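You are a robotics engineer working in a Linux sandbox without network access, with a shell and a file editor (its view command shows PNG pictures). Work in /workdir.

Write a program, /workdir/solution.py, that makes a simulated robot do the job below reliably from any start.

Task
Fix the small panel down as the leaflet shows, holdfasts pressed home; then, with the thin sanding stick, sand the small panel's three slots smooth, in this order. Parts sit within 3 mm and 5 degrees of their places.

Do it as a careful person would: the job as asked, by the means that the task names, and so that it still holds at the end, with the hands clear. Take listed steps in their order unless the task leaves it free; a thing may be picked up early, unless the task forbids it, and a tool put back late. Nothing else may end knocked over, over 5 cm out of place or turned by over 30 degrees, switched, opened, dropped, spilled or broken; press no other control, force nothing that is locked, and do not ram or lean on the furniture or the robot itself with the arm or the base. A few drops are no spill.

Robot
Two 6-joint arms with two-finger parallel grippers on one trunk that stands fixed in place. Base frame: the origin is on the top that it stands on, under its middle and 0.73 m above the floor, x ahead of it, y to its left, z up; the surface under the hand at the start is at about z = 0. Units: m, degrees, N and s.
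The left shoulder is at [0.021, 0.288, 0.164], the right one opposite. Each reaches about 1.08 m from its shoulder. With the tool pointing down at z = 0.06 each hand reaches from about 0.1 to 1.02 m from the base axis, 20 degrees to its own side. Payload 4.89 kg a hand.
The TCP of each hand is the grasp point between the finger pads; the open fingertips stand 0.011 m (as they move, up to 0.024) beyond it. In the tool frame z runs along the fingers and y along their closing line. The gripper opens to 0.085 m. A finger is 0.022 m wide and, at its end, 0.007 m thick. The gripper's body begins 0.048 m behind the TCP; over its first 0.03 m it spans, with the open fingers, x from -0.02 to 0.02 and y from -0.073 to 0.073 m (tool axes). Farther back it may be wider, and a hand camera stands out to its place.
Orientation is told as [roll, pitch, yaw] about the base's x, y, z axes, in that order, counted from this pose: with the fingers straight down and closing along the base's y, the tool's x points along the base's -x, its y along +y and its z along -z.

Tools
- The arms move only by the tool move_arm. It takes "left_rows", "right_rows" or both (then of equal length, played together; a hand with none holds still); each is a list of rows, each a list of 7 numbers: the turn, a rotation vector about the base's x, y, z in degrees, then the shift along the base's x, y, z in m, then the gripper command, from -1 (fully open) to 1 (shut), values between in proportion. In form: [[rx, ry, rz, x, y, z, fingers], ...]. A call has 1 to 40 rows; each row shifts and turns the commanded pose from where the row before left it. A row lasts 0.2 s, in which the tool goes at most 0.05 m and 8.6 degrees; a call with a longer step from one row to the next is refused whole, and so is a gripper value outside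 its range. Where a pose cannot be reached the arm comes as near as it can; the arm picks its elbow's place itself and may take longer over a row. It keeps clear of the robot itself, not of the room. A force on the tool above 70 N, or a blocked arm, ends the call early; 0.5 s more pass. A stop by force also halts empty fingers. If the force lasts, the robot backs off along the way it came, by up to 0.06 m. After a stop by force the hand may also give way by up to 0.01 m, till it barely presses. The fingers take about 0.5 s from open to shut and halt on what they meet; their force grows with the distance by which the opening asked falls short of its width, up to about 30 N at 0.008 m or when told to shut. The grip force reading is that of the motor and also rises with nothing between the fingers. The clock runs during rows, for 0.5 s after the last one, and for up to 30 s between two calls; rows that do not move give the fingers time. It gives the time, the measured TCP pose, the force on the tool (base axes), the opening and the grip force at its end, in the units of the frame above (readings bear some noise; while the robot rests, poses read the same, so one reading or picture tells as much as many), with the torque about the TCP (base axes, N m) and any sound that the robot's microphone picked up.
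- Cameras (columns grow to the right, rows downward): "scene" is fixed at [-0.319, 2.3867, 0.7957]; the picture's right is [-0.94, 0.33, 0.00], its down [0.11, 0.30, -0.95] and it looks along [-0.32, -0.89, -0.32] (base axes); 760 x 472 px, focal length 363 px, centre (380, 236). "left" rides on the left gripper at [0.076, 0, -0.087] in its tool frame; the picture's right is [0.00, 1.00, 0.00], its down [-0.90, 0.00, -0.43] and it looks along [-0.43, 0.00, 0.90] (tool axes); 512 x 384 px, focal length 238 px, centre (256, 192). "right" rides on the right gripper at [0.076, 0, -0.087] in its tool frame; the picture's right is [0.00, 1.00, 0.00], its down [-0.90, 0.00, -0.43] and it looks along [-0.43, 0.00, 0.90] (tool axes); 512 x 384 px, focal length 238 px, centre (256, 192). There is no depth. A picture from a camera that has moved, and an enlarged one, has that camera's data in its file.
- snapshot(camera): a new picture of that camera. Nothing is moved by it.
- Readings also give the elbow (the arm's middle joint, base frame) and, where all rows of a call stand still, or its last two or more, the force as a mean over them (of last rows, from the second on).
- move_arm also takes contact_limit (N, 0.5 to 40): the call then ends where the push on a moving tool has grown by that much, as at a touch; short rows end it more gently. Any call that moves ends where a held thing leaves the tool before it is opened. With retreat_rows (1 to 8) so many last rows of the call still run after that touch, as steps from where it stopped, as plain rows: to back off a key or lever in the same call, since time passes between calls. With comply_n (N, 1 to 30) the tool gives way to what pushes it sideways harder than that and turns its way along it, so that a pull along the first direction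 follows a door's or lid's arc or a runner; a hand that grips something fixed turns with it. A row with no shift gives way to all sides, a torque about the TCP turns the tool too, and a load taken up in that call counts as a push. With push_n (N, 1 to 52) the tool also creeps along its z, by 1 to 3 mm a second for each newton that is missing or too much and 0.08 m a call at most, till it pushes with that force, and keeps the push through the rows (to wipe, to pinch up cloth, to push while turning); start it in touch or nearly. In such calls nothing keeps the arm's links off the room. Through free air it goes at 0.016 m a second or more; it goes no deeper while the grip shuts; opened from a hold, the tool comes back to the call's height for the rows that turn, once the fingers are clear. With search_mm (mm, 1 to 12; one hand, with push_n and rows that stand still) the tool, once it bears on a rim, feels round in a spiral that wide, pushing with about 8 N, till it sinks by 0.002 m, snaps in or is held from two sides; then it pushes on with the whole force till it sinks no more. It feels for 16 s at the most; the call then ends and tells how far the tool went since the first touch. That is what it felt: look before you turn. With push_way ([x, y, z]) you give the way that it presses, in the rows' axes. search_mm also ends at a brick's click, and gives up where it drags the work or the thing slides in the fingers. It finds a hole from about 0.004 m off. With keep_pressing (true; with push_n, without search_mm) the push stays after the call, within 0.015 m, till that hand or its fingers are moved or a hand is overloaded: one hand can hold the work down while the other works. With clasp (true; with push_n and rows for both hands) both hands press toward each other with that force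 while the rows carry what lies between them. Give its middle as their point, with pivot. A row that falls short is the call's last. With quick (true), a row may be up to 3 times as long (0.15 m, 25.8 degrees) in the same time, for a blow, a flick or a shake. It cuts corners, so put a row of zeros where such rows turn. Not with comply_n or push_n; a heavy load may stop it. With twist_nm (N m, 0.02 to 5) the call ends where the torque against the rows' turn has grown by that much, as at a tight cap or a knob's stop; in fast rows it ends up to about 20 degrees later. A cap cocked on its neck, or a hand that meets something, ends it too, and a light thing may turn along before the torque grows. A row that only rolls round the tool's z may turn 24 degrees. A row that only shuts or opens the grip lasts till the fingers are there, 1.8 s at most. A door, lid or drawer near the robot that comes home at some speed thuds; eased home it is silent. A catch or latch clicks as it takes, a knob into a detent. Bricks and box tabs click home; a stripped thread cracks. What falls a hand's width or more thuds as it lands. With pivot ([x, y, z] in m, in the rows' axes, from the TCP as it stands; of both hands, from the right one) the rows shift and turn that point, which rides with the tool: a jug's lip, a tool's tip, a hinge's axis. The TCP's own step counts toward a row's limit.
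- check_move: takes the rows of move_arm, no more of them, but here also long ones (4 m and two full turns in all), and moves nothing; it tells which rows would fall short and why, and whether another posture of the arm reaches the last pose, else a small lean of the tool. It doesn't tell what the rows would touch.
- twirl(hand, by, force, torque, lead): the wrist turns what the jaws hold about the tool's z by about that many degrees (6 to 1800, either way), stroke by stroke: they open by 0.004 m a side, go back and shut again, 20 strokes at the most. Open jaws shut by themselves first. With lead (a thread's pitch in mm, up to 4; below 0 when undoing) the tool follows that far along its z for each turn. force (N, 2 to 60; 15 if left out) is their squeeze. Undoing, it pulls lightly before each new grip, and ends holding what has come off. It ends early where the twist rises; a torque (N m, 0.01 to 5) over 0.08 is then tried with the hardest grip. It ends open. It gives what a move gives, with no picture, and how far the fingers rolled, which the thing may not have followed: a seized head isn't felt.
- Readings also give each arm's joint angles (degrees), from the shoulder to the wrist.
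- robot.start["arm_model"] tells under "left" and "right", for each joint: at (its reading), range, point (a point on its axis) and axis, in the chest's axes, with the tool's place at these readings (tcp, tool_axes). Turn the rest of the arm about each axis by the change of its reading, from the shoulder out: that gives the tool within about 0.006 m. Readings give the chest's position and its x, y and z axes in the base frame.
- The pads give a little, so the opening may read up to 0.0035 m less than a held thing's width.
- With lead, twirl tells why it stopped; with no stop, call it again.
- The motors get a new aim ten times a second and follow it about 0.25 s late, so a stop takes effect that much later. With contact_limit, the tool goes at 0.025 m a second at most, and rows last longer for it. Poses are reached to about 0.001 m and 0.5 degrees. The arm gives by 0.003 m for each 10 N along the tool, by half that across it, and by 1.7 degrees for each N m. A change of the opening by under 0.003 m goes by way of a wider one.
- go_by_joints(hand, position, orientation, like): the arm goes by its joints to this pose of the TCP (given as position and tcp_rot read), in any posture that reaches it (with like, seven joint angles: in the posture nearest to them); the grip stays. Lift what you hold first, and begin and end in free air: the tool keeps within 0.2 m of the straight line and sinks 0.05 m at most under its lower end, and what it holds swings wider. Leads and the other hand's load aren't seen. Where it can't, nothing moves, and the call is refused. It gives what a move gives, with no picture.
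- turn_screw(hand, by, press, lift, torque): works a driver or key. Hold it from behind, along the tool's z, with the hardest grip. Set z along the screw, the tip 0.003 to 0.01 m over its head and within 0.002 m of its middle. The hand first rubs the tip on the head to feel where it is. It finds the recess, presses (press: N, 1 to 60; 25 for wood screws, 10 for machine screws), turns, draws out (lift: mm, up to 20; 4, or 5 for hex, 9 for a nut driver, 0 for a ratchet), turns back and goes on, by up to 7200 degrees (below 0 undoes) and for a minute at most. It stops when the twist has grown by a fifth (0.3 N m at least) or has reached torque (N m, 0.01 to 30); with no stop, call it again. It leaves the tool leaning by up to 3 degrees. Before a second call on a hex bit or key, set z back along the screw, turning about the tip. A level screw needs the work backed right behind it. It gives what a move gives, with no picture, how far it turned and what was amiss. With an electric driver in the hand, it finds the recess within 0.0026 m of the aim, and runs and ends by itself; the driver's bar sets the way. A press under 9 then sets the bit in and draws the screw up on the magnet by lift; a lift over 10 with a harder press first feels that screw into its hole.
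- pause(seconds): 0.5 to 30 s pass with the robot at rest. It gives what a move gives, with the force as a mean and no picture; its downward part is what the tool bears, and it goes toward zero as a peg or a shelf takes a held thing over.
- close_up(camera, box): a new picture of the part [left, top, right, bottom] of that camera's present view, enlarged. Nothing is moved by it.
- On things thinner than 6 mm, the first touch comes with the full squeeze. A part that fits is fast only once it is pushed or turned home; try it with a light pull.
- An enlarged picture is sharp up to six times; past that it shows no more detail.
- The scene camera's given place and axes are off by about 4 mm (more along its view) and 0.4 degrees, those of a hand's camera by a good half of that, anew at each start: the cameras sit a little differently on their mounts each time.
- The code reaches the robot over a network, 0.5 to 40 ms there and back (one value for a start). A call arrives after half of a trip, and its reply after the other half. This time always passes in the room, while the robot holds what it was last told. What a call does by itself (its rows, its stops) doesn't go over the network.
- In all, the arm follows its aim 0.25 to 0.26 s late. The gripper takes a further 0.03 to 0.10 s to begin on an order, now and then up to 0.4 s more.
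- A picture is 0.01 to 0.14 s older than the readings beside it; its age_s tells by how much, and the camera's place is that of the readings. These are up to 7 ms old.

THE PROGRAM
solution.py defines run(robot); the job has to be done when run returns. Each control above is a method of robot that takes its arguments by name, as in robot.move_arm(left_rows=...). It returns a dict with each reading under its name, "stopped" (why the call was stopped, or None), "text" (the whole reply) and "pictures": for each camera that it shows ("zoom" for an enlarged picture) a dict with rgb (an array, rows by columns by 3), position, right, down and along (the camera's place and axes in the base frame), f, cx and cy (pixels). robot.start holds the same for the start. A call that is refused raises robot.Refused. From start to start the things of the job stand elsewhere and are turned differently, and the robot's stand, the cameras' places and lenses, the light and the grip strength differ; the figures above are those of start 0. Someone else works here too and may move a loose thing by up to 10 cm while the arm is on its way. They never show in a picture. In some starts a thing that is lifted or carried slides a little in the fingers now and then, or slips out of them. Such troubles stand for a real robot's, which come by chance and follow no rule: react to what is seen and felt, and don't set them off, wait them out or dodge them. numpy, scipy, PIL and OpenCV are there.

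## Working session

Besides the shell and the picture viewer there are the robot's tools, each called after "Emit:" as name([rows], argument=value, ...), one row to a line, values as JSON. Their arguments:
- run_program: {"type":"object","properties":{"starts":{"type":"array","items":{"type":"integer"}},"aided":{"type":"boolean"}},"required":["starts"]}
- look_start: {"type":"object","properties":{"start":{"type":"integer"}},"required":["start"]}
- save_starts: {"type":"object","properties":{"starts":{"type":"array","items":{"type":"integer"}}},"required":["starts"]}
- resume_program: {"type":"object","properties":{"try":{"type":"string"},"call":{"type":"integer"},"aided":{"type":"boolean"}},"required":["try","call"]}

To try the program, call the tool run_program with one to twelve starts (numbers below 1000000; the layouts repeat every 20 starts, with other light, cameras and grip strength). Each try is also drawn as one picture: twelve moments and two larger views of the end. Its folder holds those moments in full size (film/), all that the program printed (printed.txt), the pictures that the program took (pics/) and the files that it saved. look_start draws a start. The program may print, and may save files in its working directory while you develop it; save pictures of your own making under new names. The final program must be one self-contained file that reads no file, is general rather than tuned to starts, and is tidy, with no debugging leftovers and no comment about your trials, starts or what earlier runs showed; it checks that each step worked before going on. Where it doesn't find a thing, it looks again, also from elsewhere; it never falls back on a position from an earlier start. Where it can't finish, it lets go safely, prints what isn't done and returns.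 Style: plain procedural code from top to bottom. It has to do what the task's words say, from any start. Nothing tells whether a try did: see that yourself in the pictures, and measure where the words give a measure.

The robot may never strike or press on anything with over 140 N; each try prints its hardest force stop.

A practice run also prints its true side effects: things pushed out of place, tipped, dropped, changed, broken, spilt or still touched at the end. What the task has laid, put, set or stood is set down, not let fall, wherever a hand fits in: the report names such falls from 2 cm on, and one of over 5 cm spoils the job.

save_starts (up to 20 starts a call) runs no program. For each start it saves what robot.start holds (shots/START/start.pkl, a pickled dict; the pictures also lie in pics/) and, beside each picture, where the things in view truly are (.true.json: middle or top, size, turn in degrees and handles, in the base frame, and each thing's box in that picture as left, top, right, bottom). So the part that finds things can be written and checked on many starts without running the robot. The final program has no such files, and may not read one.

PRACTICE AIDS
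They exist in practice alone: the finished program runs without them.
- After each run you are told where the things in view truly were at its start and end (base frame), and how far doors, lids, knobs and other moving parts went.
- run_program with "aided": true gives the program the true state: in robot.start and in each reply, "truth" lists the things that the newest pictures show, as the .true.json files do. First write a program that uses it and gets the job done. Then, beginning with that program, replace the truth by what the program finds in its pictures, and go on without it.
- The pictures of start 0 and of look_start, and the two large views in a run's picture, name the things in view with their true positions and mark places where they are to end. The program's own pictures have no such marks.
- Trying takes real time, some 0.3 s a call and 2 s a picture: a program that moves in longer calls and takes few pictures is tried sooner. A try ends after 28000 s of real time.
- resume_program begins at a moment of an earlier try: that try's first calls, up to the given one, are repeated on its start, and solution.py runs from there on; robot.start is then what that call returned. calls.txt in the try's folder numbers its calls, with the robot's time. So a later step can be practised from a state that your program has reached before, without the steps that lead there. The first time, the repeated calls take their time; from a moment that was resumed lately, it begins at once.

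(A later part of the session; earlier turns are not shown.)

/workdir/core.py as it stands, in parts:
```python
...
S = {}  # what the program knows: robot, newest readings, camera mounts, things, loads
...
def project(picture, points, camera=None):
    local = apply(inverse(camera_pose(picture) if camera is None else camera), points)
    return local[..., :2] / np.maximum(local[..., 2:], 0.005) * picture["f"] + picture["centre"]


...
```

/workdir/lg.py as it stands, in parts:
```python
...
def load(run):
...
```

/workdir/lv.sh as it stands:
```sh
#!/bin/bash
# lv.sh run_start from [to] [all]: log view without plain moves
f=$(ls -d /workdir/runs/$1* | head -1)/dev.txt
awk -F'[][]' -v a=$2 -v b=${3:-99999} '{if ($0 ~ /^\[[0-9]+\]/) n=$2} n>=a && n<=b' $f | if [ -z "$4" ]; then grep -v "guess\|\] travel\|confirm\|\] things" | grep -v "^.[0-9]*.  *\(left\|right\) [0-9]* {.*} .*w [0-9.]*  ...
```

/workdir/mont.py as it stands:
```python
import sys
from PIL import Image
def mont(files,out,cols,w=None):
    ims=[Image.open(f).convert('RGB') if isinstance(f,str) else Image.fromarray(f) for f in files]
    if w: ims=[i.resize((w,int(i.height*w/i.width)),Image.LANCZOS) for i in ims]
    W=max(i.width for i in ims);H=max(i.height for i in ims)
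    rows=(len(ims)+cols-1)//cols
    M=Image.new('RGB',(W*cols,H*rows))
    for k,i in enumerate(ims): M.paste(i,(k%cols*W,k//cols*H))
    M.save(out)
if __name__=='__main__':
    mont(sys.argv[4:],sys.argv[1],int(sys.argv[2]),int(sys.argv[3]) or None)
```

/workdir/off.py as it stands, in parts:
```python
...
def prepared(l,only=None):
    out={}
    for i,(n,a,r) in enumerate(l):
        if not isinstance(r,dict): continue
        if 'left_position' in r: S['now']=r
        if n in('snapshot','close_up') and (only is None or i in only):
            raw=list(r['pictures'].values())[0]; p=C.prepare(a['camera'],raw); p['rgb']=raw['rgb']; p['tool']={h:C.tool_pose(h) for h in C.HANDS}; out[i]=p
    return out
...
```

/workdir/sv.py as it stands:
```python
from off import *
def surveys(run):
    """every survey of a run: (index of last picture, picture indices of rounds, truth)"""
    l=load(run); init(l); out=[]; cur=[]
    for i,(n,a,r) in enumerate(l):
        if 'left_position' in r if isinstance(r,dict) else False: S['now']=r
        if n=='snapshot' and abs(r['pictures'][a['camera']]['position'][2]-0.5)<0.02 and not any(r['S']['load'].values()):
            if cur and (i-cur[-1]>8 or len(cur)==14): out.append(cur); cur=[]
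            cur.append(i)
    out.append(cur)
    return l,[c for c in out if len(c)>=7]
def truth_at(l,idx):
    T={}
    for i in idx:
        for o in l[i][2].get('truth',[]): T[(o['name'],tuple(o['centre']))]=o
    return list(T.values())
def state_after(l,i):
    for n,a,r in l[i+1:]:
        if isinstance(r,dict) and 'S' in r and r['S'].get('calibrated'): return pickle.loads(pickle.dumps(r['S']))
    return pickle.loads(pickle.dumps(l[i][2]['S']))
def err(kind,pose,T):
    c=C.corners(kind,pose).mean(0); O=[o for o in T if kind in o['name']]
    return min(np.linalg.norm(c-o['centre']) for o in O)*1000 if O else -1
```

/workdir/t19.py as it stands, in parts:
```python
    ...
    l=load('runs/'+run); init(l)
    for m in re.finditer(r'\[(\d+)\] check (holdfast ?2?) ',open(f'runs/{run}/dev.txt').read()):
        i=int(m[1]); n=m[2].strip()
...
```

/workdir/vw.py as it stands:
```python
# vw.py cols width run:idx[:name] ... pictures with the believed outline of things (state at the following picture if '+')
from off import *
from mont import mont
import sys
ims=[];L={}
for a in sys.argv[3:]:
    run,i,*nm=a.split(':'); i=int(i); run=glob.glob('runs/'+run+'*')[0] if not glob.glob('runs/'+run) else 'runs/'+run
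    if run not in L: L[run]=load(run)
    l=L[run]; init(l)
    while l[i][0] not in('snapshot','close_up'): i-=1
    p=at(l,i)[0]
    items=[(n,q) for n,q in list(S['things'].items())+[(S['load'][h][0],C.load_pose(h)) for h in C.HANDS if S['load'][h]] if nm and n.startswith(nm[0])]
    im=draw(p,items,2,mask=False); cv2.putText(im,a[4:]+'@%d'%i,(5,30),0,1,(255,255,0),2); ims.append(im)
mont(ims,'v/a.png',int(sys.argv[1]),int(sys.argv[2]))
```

Emit:
run_program(starts=[0,1,2,4,5,6,7,10,13,15,16,18], aided=true)

```text
start 0: the program ran to its end; ended at 1144 s after 621 calls; force stops 0; side effects: none; picture: runs/020_start0/film.png
truly, at the start (base frame, m): bearer block middle [0.234, -0.114, 0.032], turned -112.0 degrees; bearer block middle [0.297, -0.23, 0.032], turned -91.0 degrees; small panel middle [0.271, 0.441, 0.01], turned -68.0 degrees; holdfast middle [0.539, -0.067, 0.009], turned 161.0 degrees; holdfast middle [0.324, -0.32, 0.009], turned -99.0 degrees; thin sanding stick middle [0.482, -0.165, 0.108], turned -132.0 degrees; leaflet middle [0.576, 0.24, 0.133], turned -95.0 degrees; tool stand middle [0.515, -0.233, 0.025], turned -55.0 degrees; leaflet middle [0.644, -0.725, 0.133], turned -90.0 degrees
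truly, at the end (base frame, m): bearer block middle [0.315, 0.206, 0.057], turned 90.0 degrees; bearer block middle [0.315, -0.012, 0.057], turned -90.0 degrees; small panel middle [0.316, 0.098, 0.085], turned 90.0 degrees; holdfast middle [0.394, -0.002, 0.067], turned -91.0 degrees; holdfast middle [0.394, 0.196, 0.067], turned -91.0 degrees; thin sanding stick middle [0.482, -0.165, 0.108], turned 96.0 degrees; leaflet middle [0.576, 0.24, 0.133], turned -95.0 degrees
Trying again, because the left hand did not get through: DROPPED.
Trying again, because the left hand did not get through: DROPPED.
Trying again, because the right hand was stopped: DROPPED.
The panel is fixed down, its slots are smooth and the stick is back in its stand.

start 1: the program ran to its end; ended at 2597 s after 1845 calls; force stops 0; side effects: none; picture: runs/020_start1/film.png
truly, at the start (base frame, m): bearer block middle [0.241, -0.136, 0.032], turned 98.0 degrees; bearer block middle [0.281, -0.227, 0.032], turned -93.0 degrees; small panel middle [0.283, 0.454, 0.01], turned 125.0 degrees; holdfast middle [0.496, 0.004, 0.009], turned -149.0 degrees; holdfast middle [0.312, -0.355, 0.009], turned 17.0 degrees; thin sanding stick middle [0.493, -0.142, 0.108], turned 82.0 degrees; tool stand middle [0.504, -0.218, 0.025], turned -72.0 degrees; leaflet middle [0.664, 0.137, 0.133], turned -90.0 degrees
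truly, at the end (base frame, m): bearer block middle [0.326, -0.152, 0.026], turned -63.0 degrees; bearer block middle [0.315, 0.206, 0.057], turned 90.0 degrees; small panel middle [0.36, -0.358, 0.01], turned 119.0 degrees; holdfast middle [0.394, -0.002, 0.067], turned -90.0 degrees; holdfast middle [0.431, 0.421, 0.009], turned -29.0 degrees; thin sanding stick middle [0.493, -0.142, 0.108], turned 82.0 degrees
Trying again, because the block has slipped out of the fingers.
Trying again, because the right hand did not get through: DROPPED.
Trying again, because the left hand did not get through: DROPPED.
Trying again, because the panel is not where it was.
Trying again, because the panel does not sit in its place.
Trying again, because the panel does not sit in its place.
Trying again, because the holdfast does not hold fast.
Trying again, because the left hand was stopped: stopped in row 5 (left hand): the held thing left the tool; the commanded pose is now the measured one.
Trying again, because the panel does not sit in its place.
Trying again, because the panel does not sit in its place.
Trying again, because the left hand did not get through: DROPPED.
Trying again, because the panel does not go down onto its seat.
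Trying again, because the panel does not go down onto its seat.
Trying again, because the panel does not go down onto its seat.
Trying again, because the panel does not go down onto its seat.
Trying again, because the panel does not go down onto its seat.
Trying again, because the panel does not go down onto its seat.
Trying again, because the panel does not go down onto its seat.
Trying again, because the panel does not go down onto its seat.
Trying again, because the panel does not go down onto its seat.
Trying again, because the panel does not go down onto its seat.
Trying again, because the panel does not go down onto its seat.
Trying again, because the panel does not go down onto its seat.
Trying again, because the panel does not go down onto its seat.
Trying again, because the right hand did not get through: stopped in row 7 (right hand): the held thing left the tool; the commanded pose is now the measured one.
Not done: laying the panel on the blocks, pressing both holdfasts home, sanding the slots smooth.

start 2: the program ran to its end; ended at 2723 s after 1752 calls; force stops 0; side effects: none; picture: runs/020_start2/film.png
truly, at the start (base frame, m): bearer block middle [0.267, -0.115, 0.032], turned -92.0 degrees; bearer block middle [0.142, -0.259, 0.032], turned 112.0 degrees; small panel middle [0.3, 0.469, 0.01], turned 84.0 degrees; holdfast middle [0.473, -0.366, 0.009], turned 50.0 degrees; holdfast middle [0.576, -0.288, 0.009], turned -150.0 degrees; thin sanding stick middle [0.475, -0.152, 0.108], turned -131.0 degrees; leaflet middle [0.579, 0.191, 0.133], turned -83.0 degrees; tool stand middle [0.49, -0.226, 0.025], turned -70.0 degrees; leaflet middle [0.644, -0.725, 0.133], turned -90.0 degrees
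truly, at the end (base frame, m): bearer block middle [0.315, 0.206, 0.057], turned 90.0 degrees; bearer block middle [0.37, -0.397, 0.032], turned 114.0 degrees; small panel middle [0.361, 0.48, 0.01], turned 60.0 degrees; holdfast middle [0.394, -0.002, 0.067], turned -90.0 degrees; holdfast middle [0.397, -0.255, 0.009], turned -21.0 degrees; thin sanding stick middle [0.475, -0.152, 0.108], turned -131.0 degrees
Trying again, because the right hand did not get through: DROPPED.
Trying again, because the panel does not sit in its place.
Trying again, because the holdfast does not hold fast.
Trying again, because the panel does not sit in its place.
Trying again, because the panel does not sit in its place.
Trying again, because the panel does not sit in its place.
Trying again, because the panel does not sit in its place.
Trying again, because the right hand did not get through: DROPPED.
Trying again, because the panel does not sit in its place.
Trying again, because the left hand was stopped: DROPPED.
Trying again, because the left hand has no free way.
Trying again, because the right hand did not get through: it fell short.
Trying again, because the right hand has no free way.
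Trying again, because the right hand has no free way.
Trying again, because the right hand has no free way.
Trying again, because the right hand did not get through: DROPPED.
Trying again, because the left hand did not get through: DROPPED.
Trying again, because the panel does not go down onto its seat.
Trying again, because the panel does not go down onto its seat.
Trying again, because the panel does not go down onto its seat.
Trying again, because the panel does not go down onto its seat.
Trying again, because the panel does not go down onto its seat.
Trying again, because the panel does not go down onto its seat.
Trying again, because the panel does not go down onto its seat.
Trying again, because the panel does not go down onto its seat.
Not done: laying the panel on the blocks, pressing both holdfasts home, sanding the slots smooth.

start 4: the program ran to its end; ended at 1697 s after 1251 calls; force stops 0; side effects: none; picture: runs/020_start4/film.png
truly, at the start (base frame, m): bearer block middle [0.169, -0.223, 0.032], turned 87.0 degrees; bearer block middle [0.24, -0.318, 0.032], turned -94.0 degrees; small panel middle [0.299, 0.369, 0.01], turned -12.0 degrees; holdfast middle [0.38, -0.146, 0.034], turned 10.0 degrees; holdfast middle [0.376, -0.432, 0.009], turned 5.0 degrees; thin sanding stick middle [0.556, -0.254, 0.108], turned 38.0 degrees; leaflet middle [0.65, 0.027, 0.133], turned -86.0 degrees; leaflet middle [0.644, -0.825, 0.133], turned -90.0 degrees; tool stand middle [0.511, -0.316, 0.025], turned -117.0 degrees
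truly, at the end (base frame, m): bearer block middle [0.315, -0.112, 0.057], turned -90.0 degrees; bearer block middle [0.315, 0.106, 0.057], turned 90.0 degrees; small panel middle [0.316, -0.004, 0.085], turned -90.0 degrees; holdfast middle [0.394, -0.102, 0.067], turned -90.0 degrees; holdfast middle [0.394, 0.096, 0.067], turned -90.0 degrees; thin sanding stick middle [0.301, 0.061, 0.125], turned 143.0 degrees; tool stand middle [0.512, -0.315, 0.025], turned -117.0 degrees
Trying again, because the right hand was stopped: DROPPED.
Trying again, because not found: stick.
Trying again, because not found: stick.
Trying again, because not found: stick.
Trying again, because the stick is not where it was.
Trying again, because not found: stick.
Trying again, because the stick is not where it was.
Trying again, because the stick is not where it was.
Trying again, because the stick is not where it was.
Trying again, because the stick is not where it was.
Trying again, because the stick is not where it was.
Trying again, because the stick is not where it was.
Trying again, because the stick is not where it was.
Trying again, because the stick is not where it was.
Trying again, because the stick is not where it was.
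Trying again, because the stick is not where it was.
Trying again, because the stick is not where it was.
Trying again, because the stick is not where it was.
Trying again, because the stick is not where it was.
Trying again, because the stick is not where it was.
Trying again, because the stick is not where it was.
Trying again, because the stick is not where it was.
Trying again, because the stick is not where it was.
Trying again, because the stick is not where it was.
Trying again, because the stick is not where it was.
Not done: sanding the slots smooth, putting the stick back.

start 5: the program ran to its end; ended at 1513 s after 867 calls; force stops 0; side effects: none; picture: runs/020_start5/film.png
truly, at the start (base frame, m): bearer block middle [0.281, -0.125, 0.032], turned -92.0 degrees; bearer block middle [0.173, -0.287, 0.032], turned 54.0 degrees; small panel middle [0.439, 0.471, 0.01], turned 83.0 degrees; holdfast middle [0.507, 0.069, 0.009], turned 164.0 degrees; holdfast middle [0.568, -0.309, 0.009], turned 6.0 degrees; thin sanding stick middle [0.458, -0.148, 0.108], turned 65.0 degrees; leaflet middle [0.63, 0.058, 0.133], turned -86.0 degrees; tool stand middle [0.446, -0.224, 0.025], turned -90.0 degrees
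truly, at the end (base frame, m): bearer block middle [0.432, 0.244, 0.053], turned 66.0 degrees; bearer block middle [0.173, -0.287, 0.032], turned 54.0 degrees; small panel middle [0.439, 0.471, 0.01], turned 83.0 degrees; holdfast middle [0.507, 0.069, 0.009], turned 164.0 degrees; holdfast middle [0.568, -0.309, 0.009], turned 6.0 degrees; thin sanding stick middle [0.458, -0.148, 0.108], turned 65.0 degrees
Trying again, because the right hand did not get through: DROPPED.
Trying again, because the left hand did not get through: DROPPED.
Trying again, because the fingers touched something on their way to the block.
Trying again, because the fingers touched something on their way to the block.
Trying again, because the fingers touched something on their way to the block.
Trying again, because there is no way to grip the block.
Trying again, because there is no way to grip the block.
Trying again, because the fingers touched something on their way to the block.
Trying again, because the fingers touched something on their way to the block.
Trying again, because there is no way to grip the block.
Trying again, because there is no way to grip the block.
Trying again, because there is no way to grip the block.
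Trying again, because there is no way to grip the block.
Trying again, because the fingers touched something on their way to the block.
Trying again, because there is no way to grip the block.
Trying again, because there is no way to grip the block.
Trying again, because there is no way to grip the block.
Trying again, because the fingers touched something on their way to the block.
Trying again, because there is no way to grip the block.
Trying again, because the fingers touched something on their way to the block.
Trying again, because there is no way to grip the block.
Trying again, because the fingers touched something on their way to the block.
Trying again, because the fingers touched something on their way to the block.
Trying again, because there is no way to grip the block.
Trying again, because the fingers touched something on their way to the block.
Not done: putting the blocks on their pins, laying the panel on the blocks, pressing both holdfasts home, sanding the slots smooth.

start 6: the program ran to its end; ended at 1180 s after 693 calls; force stops 0; side effects: none; picture: runs/020_start6/film.png
truly, at the start (base frame, m): bearer block middle [0.14, -0.205, 0.032], turned -124.0 degrees; bearer block middle [0.268, -0.431, 0.032], turned -60.0 degrees; small panel middle [0.384, 0.376, 0.01], turned 110.0 degrees; holdfast middle [0.627, -0.196, 0.009], turned -167.0 degrees; holdfast middle [0.388, -0.436, 0.009], turned 130.0 degrees; thin sanding stick middle [0.467, -0.233, 0.108], turned -94.0 degrees; leaflet middle [0.652, 0.122, 0.133], turned -94.0 degrees; tool stand middle [0.455, -0.308, 0.025], turned -90.0 degrees; leaflet middle [0.644, -0.825, 0.133], turned -90.0 degrees
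truly, at the end (base frame, m): bearer block middle [0.315, -0.112, 0.057], turned -90.0 degrees; bearer block middle [0.315, 0.106, 0.057], turned 90.0 degrees; small panel middle [0.316, -0.002, 0.085], turned -90.0 degrees; holdfast middle [0.394, 0.096, 0.067], turned -90.0 degrees; holdfast middle [0.394, -0.102, 0.067], turned -89.0 degrees; thin sanding stick middle [0.467, -0.233, 0.108], turned 33.0 degrees; tool stand middle [0.455, -0.308, 0.025], turned -90.0 degrees
Trying again, because the right hand did not get through: DROPPED.
Trying again, because the left hand did not get through: DROPPED.
Trying again, because the right hand did not get through: DROPPED.
Trying again, because the left hand did not get through: DROPPED.
Trying again, because the fingers touched something on their way to the panel.
The panel is fixed down, its slots are smooth and the stick is back in its stand.

start 7: the program ran to its end; ended at 2166 s after 1420 calls; force stops 0; side effects: none; picture: runs/020_start7/film.png
truly, at the start (base frame, m): bearer block middle [0.29, -0.38, 0.032], turned 80.0 degrees; small panel middle [0.333, 0.469, 0.01], turned -47.0 degrees; holdfast middle [0.432, 0.083, 0.034], turned 120.0 degrees; holdfast middle [0.601, -0.209, 0.009], turned -10.0 degrees; thin sanding stick middle [0.453, -0.107, 0.108], turned 67.0 degrees; leaflet middle [0.675, 0.179, 0.133], turned -91.0 degrees; tool stand middle [0.444, -0.182, 0.025], turned -88.0 degrees
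truly, at the end (base frame, m): bearer block middle [0.315, 0.206, 0.057], turned 90.0 degrees; bearer block middle [0.315, -0.012, 0.057], turned -90.0 degrees; small panel middle [0.316, 0.096, 0.085], turned -90.0 degrees; holdfast middle [0.394, 0.196, 0.067], turned -89.0 degrees; holdfast middle [0.394, -0.002, 0.067], turned -89.0 degrees; thin sanding stick middle [0.266, 0.162, 0.104], turned -2.0 degrees
Trying again, because the left hand did not get through: stopped in row 18 (left hand): the held thing left the tool; the commanded pose is now the measured one.
Trying again, because the left hand did not get through: DROPPED.
Trying again, because the holdfast has slipped out of the fingers.
Trying again, because the right hand did not get through: DROPPED.
Trying again, because the holdfast is not where it was.
Trying again, because the left hand did not get through: stopped in row 1 (right hand): the held thing left the tool; the commanded pose is now the measured one.
Trying again, because the right hand was stopped: DROPPED.
Trying again, because not found: stick.
Trying again, because the stick is not where it was.
Trying again, because the stick is not where it was.
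Trying again, because not found: stick.
Trying again, because the stick is not where it was.
Trying again, because not found: stick.
Trying again, because the stick is not where it was.
Trying again, because the stick is not where it was.
Trying again, because the stick is not where it was.
Trying again, because the stick is not where it was.
Trying again, because the stick is not where it was.
Trying again, because the stick is not where it was.
Trying again, because the stick is not where it was.
Trying again, because the stick is not where it was.
Trying again, because the stick is not where it was.
Trying again, because the stick is not where it was.
Trying again, because not found: stick.
Trying again, because the stick is not where it was.
Not done: sanding the slots smooth, putting the stick back.

start 10: the program ran to its end; ended at 1410 s after 862 calls; force stops 0; side effects: none; picture: runs/020_start10/film.png
truly, at the start (base frame, m): bearer block middle [0.219, -0.103, 0.032], turned -89.0 degrees; bearer block middle [0.261, -0.331, 0.032], turned 164.0 degrees; small panel middle [0.374, 0.492, 0.01], turned 71.0 degrees; holdfast middle [0.456, -0.41, 0.009], turned 158.0 degrees; holdfast middle [0.604, -0.216, 0.009], turned -134.0 degrees; thin sanding stick middle [0.454, -0.154, 0.108], turned 64.0 degrees; leaflet middle [0.663, 0.164, 0.133], turned -92.0 degrees; leaflet middle [0.644, -0.725, 0.133], turned -90.0 degrees; tool stand middle [0.441, -0.229, 0.025], turned -91.0 degrees
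truly, at the end (base frame, m): bearer block middle [0.315, 0.206, 0.057], turned 90.0 degrees; bearer block middle [0.315, -0.012, 0.057], turned -90.0 degrees; small panel middle [0.316, 0.098, 0.085], turned -90.0 degrees; holdfast middle [0.394, -0.002, 0.067], turned -91.0 degrees; holdfast middle [0.394, 0.196, 0.067], turned -90.0 degrees; thin sanding stick middle [0.454, -0.155, 0.108], turned -131.0 degrees
Trying again, because the fingers touched something on their way to the block.
Trying again, because the left hand did not get through: DROPPED.
Trying again, because the left hand did not get through: DROPPED.
Trying again, because the left hand did not get through: DROPPED.
Trying again, because the right hand did not get through: DROPPED.
Trying again, because the right hand did not get through: DROPPED.
Trying again, because the stick is not where it was.
The panel is fixed down, its slots are smooth and the stick is back in its stand.

start 13: the program ran to its end; ended at 1952 s after 1489 calls; force stops 0; side effects: none; picture: runs/020_start13/film.png
truly, at the start (base frame, m): bearer block middle [0.269, -0.283, 0.032], turned -97.0 degrees; bearer block middle [0.293, -0.373, 0.032], turned -87.0 degrees; small panel middle [0.348, 0.268, 0.01], turned 10.0 degrees; holdfast middle [0.32, -0.51, 0.009], turned 89.0 degrees; holdfast middle [0.559, -0.386, 0.009], turned 152.0 degrees; thin sanding stick middle [0.476, -0.277, 0.108], turned 58.0 degrees; tool stand middle [0.455, -0.35, 0.025], turned -97.0 degrees; leaflet middle [0.652, -0.028, 0.133], turned -90.0 degrees
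truly, at the end (base frame, m): bearer block middle [0.315, 0.056, 0.057], turned 90.0 degrees; bearer block middle [0.337, -0.392, 0.028], turned -53.0 degrees; small panel middle [0.316, -0.053, 0.073], turned -90.0 degrees; holdfast middle [0.32, -0.51, 0.009], turned 89.0 degrees; holdfast middle [0.559, -0.386, 0.009], turned 152.0 degrees; thin sanding stick middle [0.48, -0.277, 0.108], turned 12.0 degrees; tool stand middle [0.462, -0.351, 0.025], turned -95.0 degrees
Trying again, because the right hand did not get through: DROPPED.
Trying again, because the block has slipped out of the fingers.
Trying again, because the panel does not sit in its place.
Trying again, because the panel is not where it was.
Trying again, because the panel is not where it was.
Trying again, because the panel is not where it was.
Trying again, because the panel is not where it was.
Trying again, because the panel is not where it was.
Trying again, because the panel is not where it was.
Trying again, because the panel is not where it was.
Trying again, because the panel is not where it was.
Trying again, because the panel is not where it was.
Trying again, because the panel is not where it was.
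Trying again, because the panel is not where it was.
Trying again, because the panel is not where it was.
Trying again, because the panel is not where it was.
Trying again, because the panel is not where it was.
Trying again, because the panel is not where it was.
Trying again, because the panel is not where it was.
Trying again, because the panel is not where it was.
Trying again, because the panel is not where it was.
Trying again, because the panel is not where it was.
Trying again, because the panel is not where it was.
Trying again, because the panel is not where it was.
Trying again, because the panel is not where it was.
Not done: pressing both holdfasts home, sanding the slots smooth.

start 15: the program ran to its end; ended at 996 s after 564 calls; force stops 0; side effects: none; picture: runs/020_start15/film.png
truly, at the start (base frame, m): bearer block middle [0.292, -0.15, 0.032], turned -60.0 degrees; small panel middle [0.345, 0.464, 0.01], turned 156.0 degrees; holdfast middle [0.453, 0.073, 0.034], turned 73.0 degrees; holdfast middle [0.459, -0.403, 0.009], turned 68.0 degrees; thin sanding stick middle [0.522, -0.129, 0.108], turned 56.0 degrees; leaflet middle [0.663, 0.14, 0.133], turned -94.0 degrees; tool stand middle [0.498, -0.201, 0.025], turned -99.0 degrees
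truly, at the end (base frame, m): bearer block middle [0.315, 0.206, 0.057], turned 90.0 degrees; bearer block middle [0.315, -0.012, 0.057], turned -90.0 degrees; small panel middle [0.315, 0.098, 0.085], turned 90.0 degrees; holdfast middle [0.394, 0.196, 0.067], turned -90.0 degrees; holdfast middle [0.394, -0.002, 0.067], turned -91.0 degrees; thin sanding stick middle [0.522, -0.128, 0.108], turned 133.0 degrees
Trying again, because the right hand was stopped: DROPPED.
Trying again, because the stick is not where it was.
The panel is fixed down, its slots are smooth and the stick is back in its stand.

start 16: the program ran to its end; ended at 2610 s after 1563 calls; force stops 0; side effects: none; picture: runs/020_start16/film.png
truly, at the start (base frame, m): bearer block middle [0.205, -0.19, 0.032], turned -82.0 degrees; bearer block middle [0.278, -0.341, 0.032], turned 18.0 degrees; small panel middle [0.333, 0.407, 0.01], turned 105.0 degrees; holdfast middle [0.448, 0.001, 0.009], turned -127.0 degrees; holdfast middle [0.515, -0.389, 0.009], turned -88.0 degrees; thin sanding stick middle [0.403, -0.171, 0.108], turned 67.0 degrees; leaflet middle [0.622, 0.075, 0.133], turned -92.0 degrees; tool stand middle [0.394, -0.246, 0.025], turned -88.0 degrees; leaflet middle [0.594, -0.775, 0.133], turned -90.0 degrees
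truly, at the end (base frame, m): bearer block middle [0.205, -0.19, 0.032], turned -82.0 degrees; bearer block middle [0.265, 0.156, 0.057], turned 90.0 degrees; small panel middle [0.265, 0.047, 0.073], turned 90.0 degrees; holdfast middle [0.448, 0.001, 0.009], turned -127.0 degrees; holdfast middle [0.447, 0.054, 0.025], turned -118.0 degrees; thin sanding stick middle [0.403, -0.171, 0.108], turned 67.0 degrees; tool stand middle [0.394, -0.246, 0.025], turned -88.0 degrees
Trying again, because the block is not where it was.
Trying again, because the panel is not where it was.
Trying again, because the panel is not where it was.
Trying again, because the holdfast does not hold fast.
Trying again, because the panel does not sit in its place.
Trying again, because the panel does not sit in its place.
Trying again, because the panel does not sit in its place.
Trying again, because the panel does not sit in its place.
Trying again, because the panel does not sit in its place.
Trying again, because the panel is not where it was.
Trying again, because the panel does not sit in its place.
Trying again, because the panel does not sit in its place.
Trying again, because the panel does not sit in its place.
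Trying again, because the right hand did not get through: DROPPED.
Trying again, because not found: holdfast.
Trying again, because not found: holdfast.
Trying again, because not found: holdfast.
Trying again, because not found: holdfast.
Trying again, because not found: holdfast.
Trying again, because not found: holdfast.
Trying again, because not found: holdfast.
Trying again, because not found: holdfast.
Trying again, because not found: holdfast.
Trying again, because not found: holdfast.
Trying again, because not found: holdfast.
Not done: laying the panel on the blocks, pressing both holdfasts home, sanding the slots smooth.

start 18: the program ran to its end; ended at 1737 s after 1111 calls; force stops 0; side effects: none; picture: runs/020_start18/film.png
truly, at the start (base frame, m): bearer block middle [0.38, -0.114, 0.032], turned -90.0 degrees; bearer block middle [0.115, -0.199, 0.032], turned 35.0 degrees; small panel middle [0.343, 0.413, 0.01], turned -23.0 degrees; holdfast middle [0.323, -0.223, 0.009], turned 102.0 degrees; holdfast middle [0.568, -0.313, 0.009], turned 117.0 degrees; thin sanding stick middle [0.563, -0.122, 0.108], turned -51.0 degrees; leaflet middle [0.656, 0.241, 0.133], turned -89.0 degrees; tool stand middle [0.553, -0.197, 0.025], turned -89.0 degrees; leaflet middle [0.644, -0.725, 0.133], turned -90.0 degrees
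truly, at the end (base frame, m): bearer block middle [0.361, 0.167, 0.053], turned -92.0 degrees; bearer block middle [0.115, -0.199, 0.032], turned 35.0 degrees; small panel middle [0.343, 0.413, 0.01], turned -23.0 degrees; holdfast middle [0.323, -0.223, 0.009], turned 102.0 degrees; holdfast middle [0.568, -0.313, 0.009], turned 117.0 degrees; thin sanding stick middle [0.563, -0.122, 0.108], turned -51.0 degrees
Trying again, because the right hand did not get through: DROPPED.
Trying again, because the fingers did not get hold of the block.
Trying again, because the block is not between the fingers.
Trying again, because the fingers did not get hold of the block.
Trying again, because the fingers did not get hold of the block.
Trying again, because the fingers did not get hold of the block.
Trying again, because the fingers did not get hold of the block.
Trying again, because the fingers did not get hold of the block.
Trying again, because the fingers did not get hold of the block.
Trying again, because the fingers did not get hold of the block.
Trying again, because the fingers did not get hold of the block.
Trying again, because the fingers did not get hold of the block.
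Trying again, because the block is not between the fingers.
Trying again, because the fingers did not get hold of the block.
Trying again, because the fingers did not get hold of the block.
Trying again, because the fingers did not get hold of the block.
Trying again, because the fingers did not get hold of the block.
Trying again, because the fingers did not get hold of the block.
Trying again, because the fingers did not get hold of the block.
Trying again, because the fingers did not get hold of the block.
Trying again, because the fingers did not get hold of the block.
Trying again, because the fingers did not get hold of the block.
Trying again, because the fingers did not get hold of the block.
Trying again, because the fingers did not get hold of the block.
Trying again, because the fingers did not get hold of the block.
Not done: putting the blocks on their pins, laying the panel on the blocks, pressing both holdfasts home, sanding the slots smooth.
```

```bash
cd /workdir; cat > th.py <<'EOF'
# th.py run [max]: STEP/DROP/TROUBLE lines and survey results against the truth, in short
import sys,re
from sv import *
run='runs/'+sys.argv[1]; N=int(sys.argv[2]); A=int(sys.argv[3]) if len(sys.argv)>3 else 0
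l=load(run); T={}; last=0; prev={}
for line in open(run+'/dev.txt'):
    m=re.match(r'\[(\d+)\] (things|STEP|DROP|TROUBLE|check|pushed)(.*)',line)
    if not m or int(m[1])<A: continue
    i=int(m[1])
    if i>N: break
    if m[2]=='things':
        items=eval(m[3].replace('array','').replace('np.float64',''))
        new={n:'%s %d,%d,%d h%d t%d'%(n,*np.multiply(p,1000),h,t) for n,p,h,t in items}
        ch=[v for n,v in new.items() if n not in prev or np.linalg.norm(np.subtract([p for q,p,_,_ in items if q==n][0],prev[n]))>0.004]
        prev={n:p for n,p,_,_ in items}
        TT={(o['name'].split()[-1][:5],tuple(o['centre'])):o for o in truth_at(l,[j for j in range(max(i-26,0),i+1) if isinstance(l[j][2],dict) and 'truth' in l[j][2]])}
        if T: print(i,'SEEN',ch,'TRUE',[(k[0],np.rint(np.multiply(k[1],1000)).astype(int).tolist(),[v for kk,v in o.items() if 'turn' in kk]) for k,o in TT.items() if k not in T and k[0] not in('leafl','bobbi')])
        T.update(TT)
    else: print(i,m[2],re.sub(r'\s+',' ',re.sub(r"array|[()']",'',m[3]))[:75])
EOF
python3 th.py 020_start16 330; python3 - <<'EOF'
import json,glob
print(json.load(open(glob.glob('/workdir/shots/0/**/*scene.true.json',recursive=True)[0])).__repr__()[:700])
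EOF
```

```text
49 STEP  set_part, block,
54 check  block 0.91 [ 0.0006, -0.0001, 0.0089], [ 0.0002, -0.0003, -0. ]
77 pushed  [ 0.4196, 0.2583, -0.0183], [-0.0003, 0. , -0.0006]
81 check  block 0.79 [ 0.0003, -0.0002, 0.0563], [ 0.0001, -0.0004, 0. ]
81 STEP  set_part, block,
84 check  block 2 0.0 [0., 0., 0.], [0., 0., 0.]
84 TROUBLE  the block is not where it was
113 SEEN ['block 265,156,25 h0 t0', 'block 2 265,155,26 h0 t1'] TRUE [('block', [265, 156, 57], [])]
113 STEP  set_part, panel,
118 check  panel 0.87 [ 0.0028, -0.0018, -0.0801], [ 0.0002, -0.0006, 0. ]
135 pushed  [ 3.6489, -0.2181, 0.0642], [-0.0004, -0.0001, -0.0087]
139 check  panel 0.06 [0.0011, 0.0011, 0.2689], [-0.0011, -0.002 , -0. ]
139 TROUBLE  the panel is not where it was
166 SEEN ['panel 265,48,63 h0 t8'] TRUE [('panel', [265, 46, 73], [])]
166 STEP  set_part, panel,
171 check  panel 0.81 [0.2902, 0.1921, 0.0718], [-0.0002, -0.0007, -0.0003]
194 pushed  [1.1398, 0.1026, 0.0366], [ 0.0009, -0.002 , -0.0027]
198 check  panel 0.11 [0.0013, 0.0005, 0.1864], [ 0.0002, 0.005 , -0. ]
198 TROUBLE  the panel is not where it was
225 SEEN [] TRUE [('panel', [267, 45, 72], [])]
225 STEP  set_part, panel,
230 check  panel 0.81 [ 0.417 , -0.0945, -0.0448], [-0.0002, -0.0008, 0.0001]
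251 pushed  [ 1.5663, 0.0669, -0.198 ], [-0.0004, 0.0007, -0.0032]
255 check  panel 0.46 [0.0017, 0.0009, 0.0402], [0.0004, 0.0017, 0. ]
255 STEP  set_holdfast, 
263 check  holdfast 0.96 [-0.0004, 0.0004, -0.0842], [ 0.0003, 0.0011, -0. ]
320 check  holdfast 0.98 [-0.3965, 0.206 , 1.064 ], [-0.0006, -0.0014, 0.0039]
{'time_s': 0.0, 'things': [{'name': 'bearer block', 'centre': [0.234, -0.114, 0.032], 'size': [0.056, 0.16, 0.064], 'yaw': -112.0, 'tilt': 0, 'foot_top_z': [0.0, 0.064], 'box': [150, 232, 166, 243]}, {'name': 'bearer block', 'centre': [0.297, -0.23, 0.032], 'size': [0.056, 0.16, 0.064], 'yaw': -91.0, 'tilt': 0, 'foot_top_z': [0.0, 0.064], 'box': [143, 228, 170, 241]}, {'name': 'small panel', 'centre': [0.271, 0.441, 0.01], 'size': [0.318, 0.161, 0.02], 'yaw': -68.0, 'tilt': 0, 'foot_top_z': [0.0, 0.02], 'box': [113, 264, 162, 295]}, {'name': 'holdfast', 'centre': [0.539, -0.067, 0.009], 'size': [0.02, 0.06, 0.123], 'yaw': 161.0, 'tilt': 90, 'foot_top_z': [-0.004, 0.022], 'box': [108, 246, 11
```

```bash
cd /workdir && ./lv.sh 020_start16 81 113 all | grep -v "^.[0-9]*.  *\(left\|right\) \|travel" | cut -c1-200; ./lv.sh 020_start16 49 49 all | grep block | cut -c1-420; python3 vw.py 3 420 020_start16:84:block 020_start16:81:block 020_start16:105:block
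```

```text
[81] check block 0.79 [ 0.0003, -0.0002, 0.0563], [ 0.0001, -0.0004, 0. ]
[81] grasp 'holdfast', 'right', [-0., -0., -1.], [-0.0026, 0.0213, 0.072 ], 0.034 0.0187
[81] grasp 'holdfast 2', 'left', [-0., 0., -1.], [-0.0026, 0.0213, 0.072 ], 0.034 0.0185
[81] STEP 'set_part', 'block',
[81] grasp 'block 2', 'right', [-0.0819, 0.2455, -0.9659], [0. , 0. , 0.047], 0.074 0.0106
[81] grasp 'block 2', 'right', [-0.0819, 0.2455, -0.9659], [0. , 0. , 0.047], 0.074 0.0106
[84] check block 2 0.0 [0., 0., 0.], [0., 0., 0.]
[84] TROUBLE the block is not where it was
[113] confirm stand 0.96 0.00014942154974013504, 0.05921461269037673
[113] confirm panel 0.92 5.043382609233129e-05, 0.014926519186457661
[113] confirm block 2 0.0 0.0077974054389937765, 0.9037267163470398
[113] confirm holdfast 0.94 0.00024008307587150516, 0.050370283121163865
[113] confirm holdfast 2 0.94 0.00038651035786512383, 0.055770719784060445
[113] confirm stick 0.89 0.00034637022664659855, 0.17148934425973736
[113] confirm block 0.95 0.00044295626056760037, 0.013802824769272038
[113] guess block 0.95 False [0.265 0.1561 0.0581]
[113] guess block 0.95 False [0.265 0.1561 0.0581]
[113] guess block 0.95 False [0.265 0.1561 0.0581]
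[113] guess block 0.89 False [ 0.2046 -0.1898 0.032 ]
[113] things ['board', [0.2851, 0.0473, 0.025 ], -0.0, 0, 'leaflet', [0.6224, 0.0696, 0. ], -2.0, 0, 'stand', [ 0.394, -0.246, 0. ], -87.7, 0, 'panel', [0.3332, 0.4078, 0. ], 14.9, 0, 'holdfast', [ 0.
[113] grasp 'holdfast', 'right', [-0., -0., -1.], [-0.0026, 0.0213, 0.072 ], 0.034 0.0187
[113] grasp 'holdfast 2', 'left', [-0., 0., -1.], [-0.0026, 0.0213, 0.072 ], 0.034 0.0185
[113] STEP 'set_part', 'panel',
[113] grasp 'panel', 'left', [ 0., -0., -1.], [-0. , -0.033 , 0.0251], 0.054 0.0192
[113] grasp 'panel', 'left', [ 0., -0., -1.], [-0. , -0.033 , 0.0251], 0.054 0.0192
[49] guess block 0.93 False [ 0.2776 -0.3412 0.0342]
[49] guess block 0.93 False [ 0.2774 -0.3418 0.032 ]
[49] guess block 0.89 False [ 0.2045 -0.1899 0.032 ]
[49] guess block 0.62 True [ 0.2665 -0.309 0.032 ]
[49] things ['board', [0.2851, 0.0473, 0.025 ], -0.0, 0, 'leaflet', [0.6224, 0.0696, 0. ], -2.0, 0, 'stand', [ 0.3939, -0.2461, 0. ], -87.7, 0, 'panel', [0.3332, 0.4078, 0. ], 14.9, 0, 'block', [ 0.2774, -0.3412, 0.0022]
[49] STEP 'set_part', 'block',
[49] grasp 'block', 'right', [-0.0883, 0.2462, -0.9652], [0. , 0. , 0.047], 0.074 0.0097
[49] grasp 'block', 'right', [-0.0883, 0.2462, -0.9652], [0. , 0. , 0.047], 0.074 0.0097
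```

View /workdir/v/a.png

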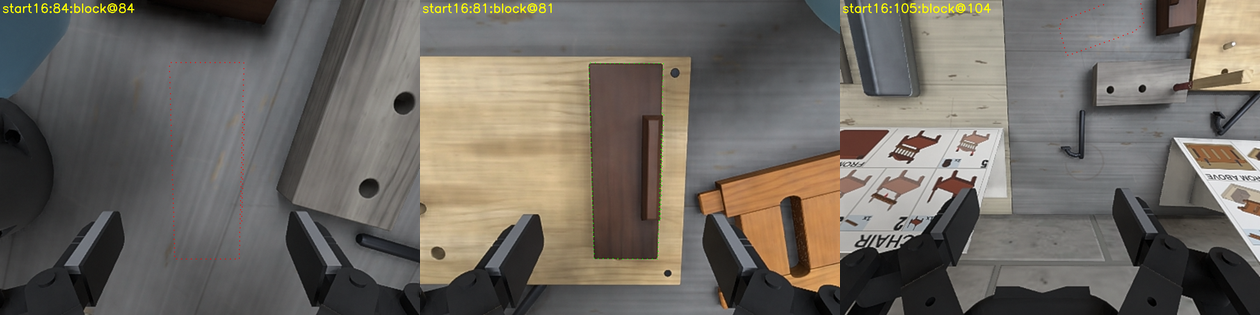

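```bash
cd /workdir && sed -i "s/\[v for kk,v in o.items() if 'turn' in kk\]/o['yaw'],o['tilt']/" th.py && for a in "1 330" "2 200" "5 200" "13 230" "18 150"; do set -- $a; echo == $1; python3 th.py 020_start$1 $2 | grep -v "STEP\|pushed\|check" | cut -c1-230; done
```

```text
== 1
62 TROUBLE  the block has slipped out of the fingers
91 SEEN ['block 2 281,-208,0 h177 t0', 'block 241,-136,0 h8 t0'] TRUE [('block', [282, -205, 32], -93.0, 0)]
137 DROP  block [ 0.2676 -0.0892 0.0848]
140 TROUBLE  the right hand did not get through: DROPPED
169 SEEN ['block 2 315,205,25 h0 t0', 'block 315,205,26 h0 t1'] TRUE [('block', [339, -170, 26], -51.0, 163), ('block', [315, 206, 57], 90.0, 0)]
189 DROP  panel [0.2935 0.3602 0.1081]
192 TROUBLE  the left hand did not get through: DROPPED
219 SEEN ['panel 289,354,49 h23 t18'] TRUE [('panel', [289, 358, 58], 116.0, 18)]
251 TROUBLE  the panel is not where it was
278 SEEN ['panel 314,98,64 h0 t8'] TRUE [('panel', [315, 97, 73], 90.0, 9)]
307 TROUBLE  the panel does not sit in its place
== 2
94 DROP  block [ 0.2397 -0.2047 0.0539]
97 TROUBLE  the right hand did not get through: DROPPED
126 SEEN ['block 2 314,205,24 h0 t0', 'block 314,205,25 h0 t0'] TRUE [('block', [315, 206, 57], 90.0, 0), ('block', [237, -214, 32], 144.0, 0)]
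156 TROUBLE  the panel does not sit in its place
183 SEEN ['panel 315,98,63 h0 t8'] TRUE [('panel', [316, 97, 73], -90.0, 9)]
== 5
70 DROP  block 2 [0.3401 0.2072 0.0818]
73 TROUBLE  the right hand did not get through: DROPPED
102 SEEN ['block 172,-286,0 h-35 t0', 'block 2 400,325,17 h172 t9'] TRUE [('block', [400, 322, 35], -97.0, 171)]
123 DROP  block 2 [0.344 0.2467 0.0813]
126 TROUBLE  the left hand did not get through: DROPPED
153 SEEN ['block 2 172,-286,0 h-35 t0'] TRUE [('block', [432, 244, 53], 66.0, 90)]
162 TROUBLE  the fingers touched something on their way to the block
191 SEEN [] TRUE []
197 TROUBLE  the fingers touched something on their way to the block
== 13
70 DROP  block [ 0.2932 -0.3242 0.0537]
73 TROUBLE  the right hand did not get through: DROPPED
102 SEEN ['block 2 330,-385,0 h-142 t11', 'block 259,-258,1 h-179 t1'] TRUE [('block', [260, -258, 32], -89.0, 0), ('block', [332, -383, 28], -52.0, 90), ('stick', [478, -277, 108], 176.0, 90), ('stand', [457, -350, 25], -97.0, 0)
148 TROUBLE  the block has slipped out of the fingers
177 SEEN ['stand 461,-352,0 h-94 t0', 'block 315,55,24 h0 t0', 'block 2 315,55,26 h0 t1'] TRUE [('block', [315, 56, 57], 90.0, 0), ('block', [337, -392, 28], -53.0, 90), ('stick', [480, -277, 108], 12.0, 90), ('stand', [462, -351,
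209 TROUBLE  the panel does not sit in its place
== 18
69 DROP  block [0.3545 0.2065 0.0989]
72 TROUBLE  the right hand did not get through: DROPPED
101 SEEN ['block 114,-199,0 h-55 t0', 'block 2 362,147,30 h-172 t6'] TRUE [('block', [363, 139, 53], 26.0, 90)]
118 TROUBLE  the fingers did not get hold of the block
145 SEEN [] TRUE [('block', [363, 141, 53], -83.0, 90)]
```

```bash
cd /workdir && for a in "4 640 380" "7 760 520" "10 900 560" "15 600 400"; do set -- $a; echo == $1; python3 th.py 020_start$1 $2 $3 | grep -v "STEP\|pushed\|check  [hb]" | cut -c1-200 | head -12; done; grep -h "guess stick" runs/020_start4/dev.txt | sed -n 2,16p | cut -c1-70
```

```text
== 4
429 TROUBLE  not found: stick
477 TROUBLE  not found: stick
525 TROUBLE  not found: stick
558 check  stick 0.0 [4.5233, 5.2161, 5.4222], [ 0.0183, -0.0256, -0.0494]
558 TROUBLE  the stick is not where it was
608 TROUBLE  not found: stick
633 SEEN ['stick 570,-659,39 h-146 t24'] TRUE []
639 check  stick 0.16 [ 5.8187, -8.11 , -32.4386], [ 0.0047, -0.0114, -0.031 ]
639 TROUBLE  the stick is not where it was
== 7
595 check  stick 0.75 [ 0.203 , -0.3944, -0.0081], [ 0.0012, 0.0008, -0.0006]
622 DROP  stick [0.2888 0.164 0.0349]
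625 TROUBLE  the right hand was stopped: DROPPED
675 TROUBLE  not found: stick
708 check  stick 0.0 [ 7.7448, -1.902 , 11.6975], [ 0.0163, -0.0256, -0.0124]
708 TROUBLE  the stick is not where it was
758 SEEN ['stick 241,700,169 h-146 t132'] TRUE []
== 10
590 check  stick 0.79 [ 0.2538, -0.3443, 3.8542], [ 0.0014, 0.0013, -0.0006]
602 DROP  stick [ 0.4288 -0.0908 0.1512]
604 TROUBLE  the right hand did not get through: DROPPED
637 check  stick 0.68 [0.5141, 0.5103, 2.7487], [-0.0007, 0.0006, -0.0002]
715 DROP  stick [ 0.4127 -0.0994 0.123 ]
717 TROUBLE  the right hand did not get through: DROPPED
744 SEEN ['stick 446,-125,13 h153 t91'] TRUE [('panel', [316, 98, 85], -90.0, 0), ('stick', [490, -37, 9], -116.0, 90), ('stand', [441, -230, 25], -91.0, 0)]
750 check  stick 0.14 [-2.518 , -5.8924, 0.3064], [ 0.0005, -0.0002, -0.0019]
750 TROUBLE  the stick is not where it was
779 SEEN [] TRUE []
787 check  stick 0.5 [-4.1009, -4.8491, -0.0423], [-0.0001, -0.0015, -0.0014]
827 check  stand 0.73 [-0.0017, 0.0001, -0.2447], [ 0.0002, -0. , -0. ]
== 15
409 check  stick 0.22 [-1.0409, -4.612 , 0.3318], [-0.0008, -0.0001, -0.0017]
409 TROUBLE  the stick is not where it was
438 SEEN [] TRUE []
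444 check  stick 0.45 [ 1.4179, -1.8522, -0.3167], [ 0.0009, -0.0013, 0.0009]
529 check  stand 0.83 [ 0.0004, 0.0004, -0.182 ], [ 0.0004, -0.0003, -0. ]
546 check  stick 0.91 [ 0.0203, -0.0576, 0.593 ], [ 0.0003, 0.0004, -0.001 ]
551 check  panel 0.87 [ 0.0012, -0. , -0.0431], [0.0016, 0.0011, 0. ]
559 check  panel 0.82 [-0.0003, 0. , 0.0997], [ 0.001 , -0.0008, 0. ]
[406]   guess stick 0.0 False [ 0.5563 -0.2524  0.108 ]
[406]   guess stick 0.55 False [0.4293 0.6859 0.0895]
[406]   guess stick 0.52 False [0.3103 0.6344 0.1798]
[406]   guess stick 0.5 False [0.1892 0.6794 0.0936]
[406]   guess stick 0.49 False [0.2471 0.6331 0.1764]
[406]   guess stick 0.49 False [0.3961 0.6353 0.1759]
[406]   guess stick 0.48 False [0.346  0.6863 0.082 ]
[406]   guess stick 0.42 False [0.2602 0.6817 0.0886]
[406]   guess stick 0.38 False [ 0.5706 -0.6648  0.0399]
[406]   guess stick 0.34 False [0.3506 0.6311 0.176 ]
[406]   guess stick 0.31 True [ 0.3739 -0.1269  0.0972]
[406]   guess stick 0.31 False [ 0.5883 -0.693   0.004 ]
[406]   guess stick 0.27 False [ 0.5481 -0.6228  0.0857]
[406]   guess stick 0.22 False [ 0.5631 -0.6096  0.0953]
[406]   guess stick 0.19 True [ 0.2578 -0.1301  0.0919]
```

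```bash
cd /workdir && grep -h "DROP \|DROP stick" runs/020_start4/dev.txt | head -2; cat > pv.py <<'EOF'
# pv.py cols width run:survey:kind:k,k,.. crop of survey pictures round the true place of a thing
from sv import *
from mont import mont
import sys
ims=[]
for a in sys.argv[3:]:
    run,k,kind,ks=a.split(':'); l,sv=surveys('runs/'+run); idx=sv[int(k)]; S.update(state_after(l,idx[-1])); T=[o for o in truth_at(l,idx) if kind in o['name']]
    print(run,idx[0],[(o['centre'],o['yaw'],o['tilt']) for o in T])
    P=prepared(l[:idx[-1]+1],set(idx))
    for j in map(int,ks.split(',')):
        p=P[idx[j]]; u,v=C.project(p,T[-1]['centre']).astype(int); im=np.pad(p['rgb'],((300,300),(300,300),(0,0)))[v+300-66:v+300+66,u+300-88:u+300+88]
        ims.append(cv2.resize(im,None,fx=3,fy=3,interpolation=cv2.INTER_CUBIC))
mont(ims,'v/a.png',int(sys.argv[1]),int(sys.argv[2]))
EOF
python3 pv.py 4 340 020_start4:1:stick:0,1,2,6 020_start7:7:stick:0,1,2,6; python3 vw.py 3 450 020_start10:750:stick 020_start15:409:stick 020_start15:444:stick 2>&1 | tail -1; cp v/a.png v/b.png;  python3 pv.py 4 340 020_start4:1:stick:0,1,2,6 020_start7:7:stick:0,1,2,6 >/dev/null
```

```text
[376] DROP stick [0.3005 0.0599 0.0383]
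020_start4 386 [([0.301, 0.061, 0.125], 143.0, 90)]
020_start7 632 [([0.266, 0.162, 0.104], -2.0, 90)]
```

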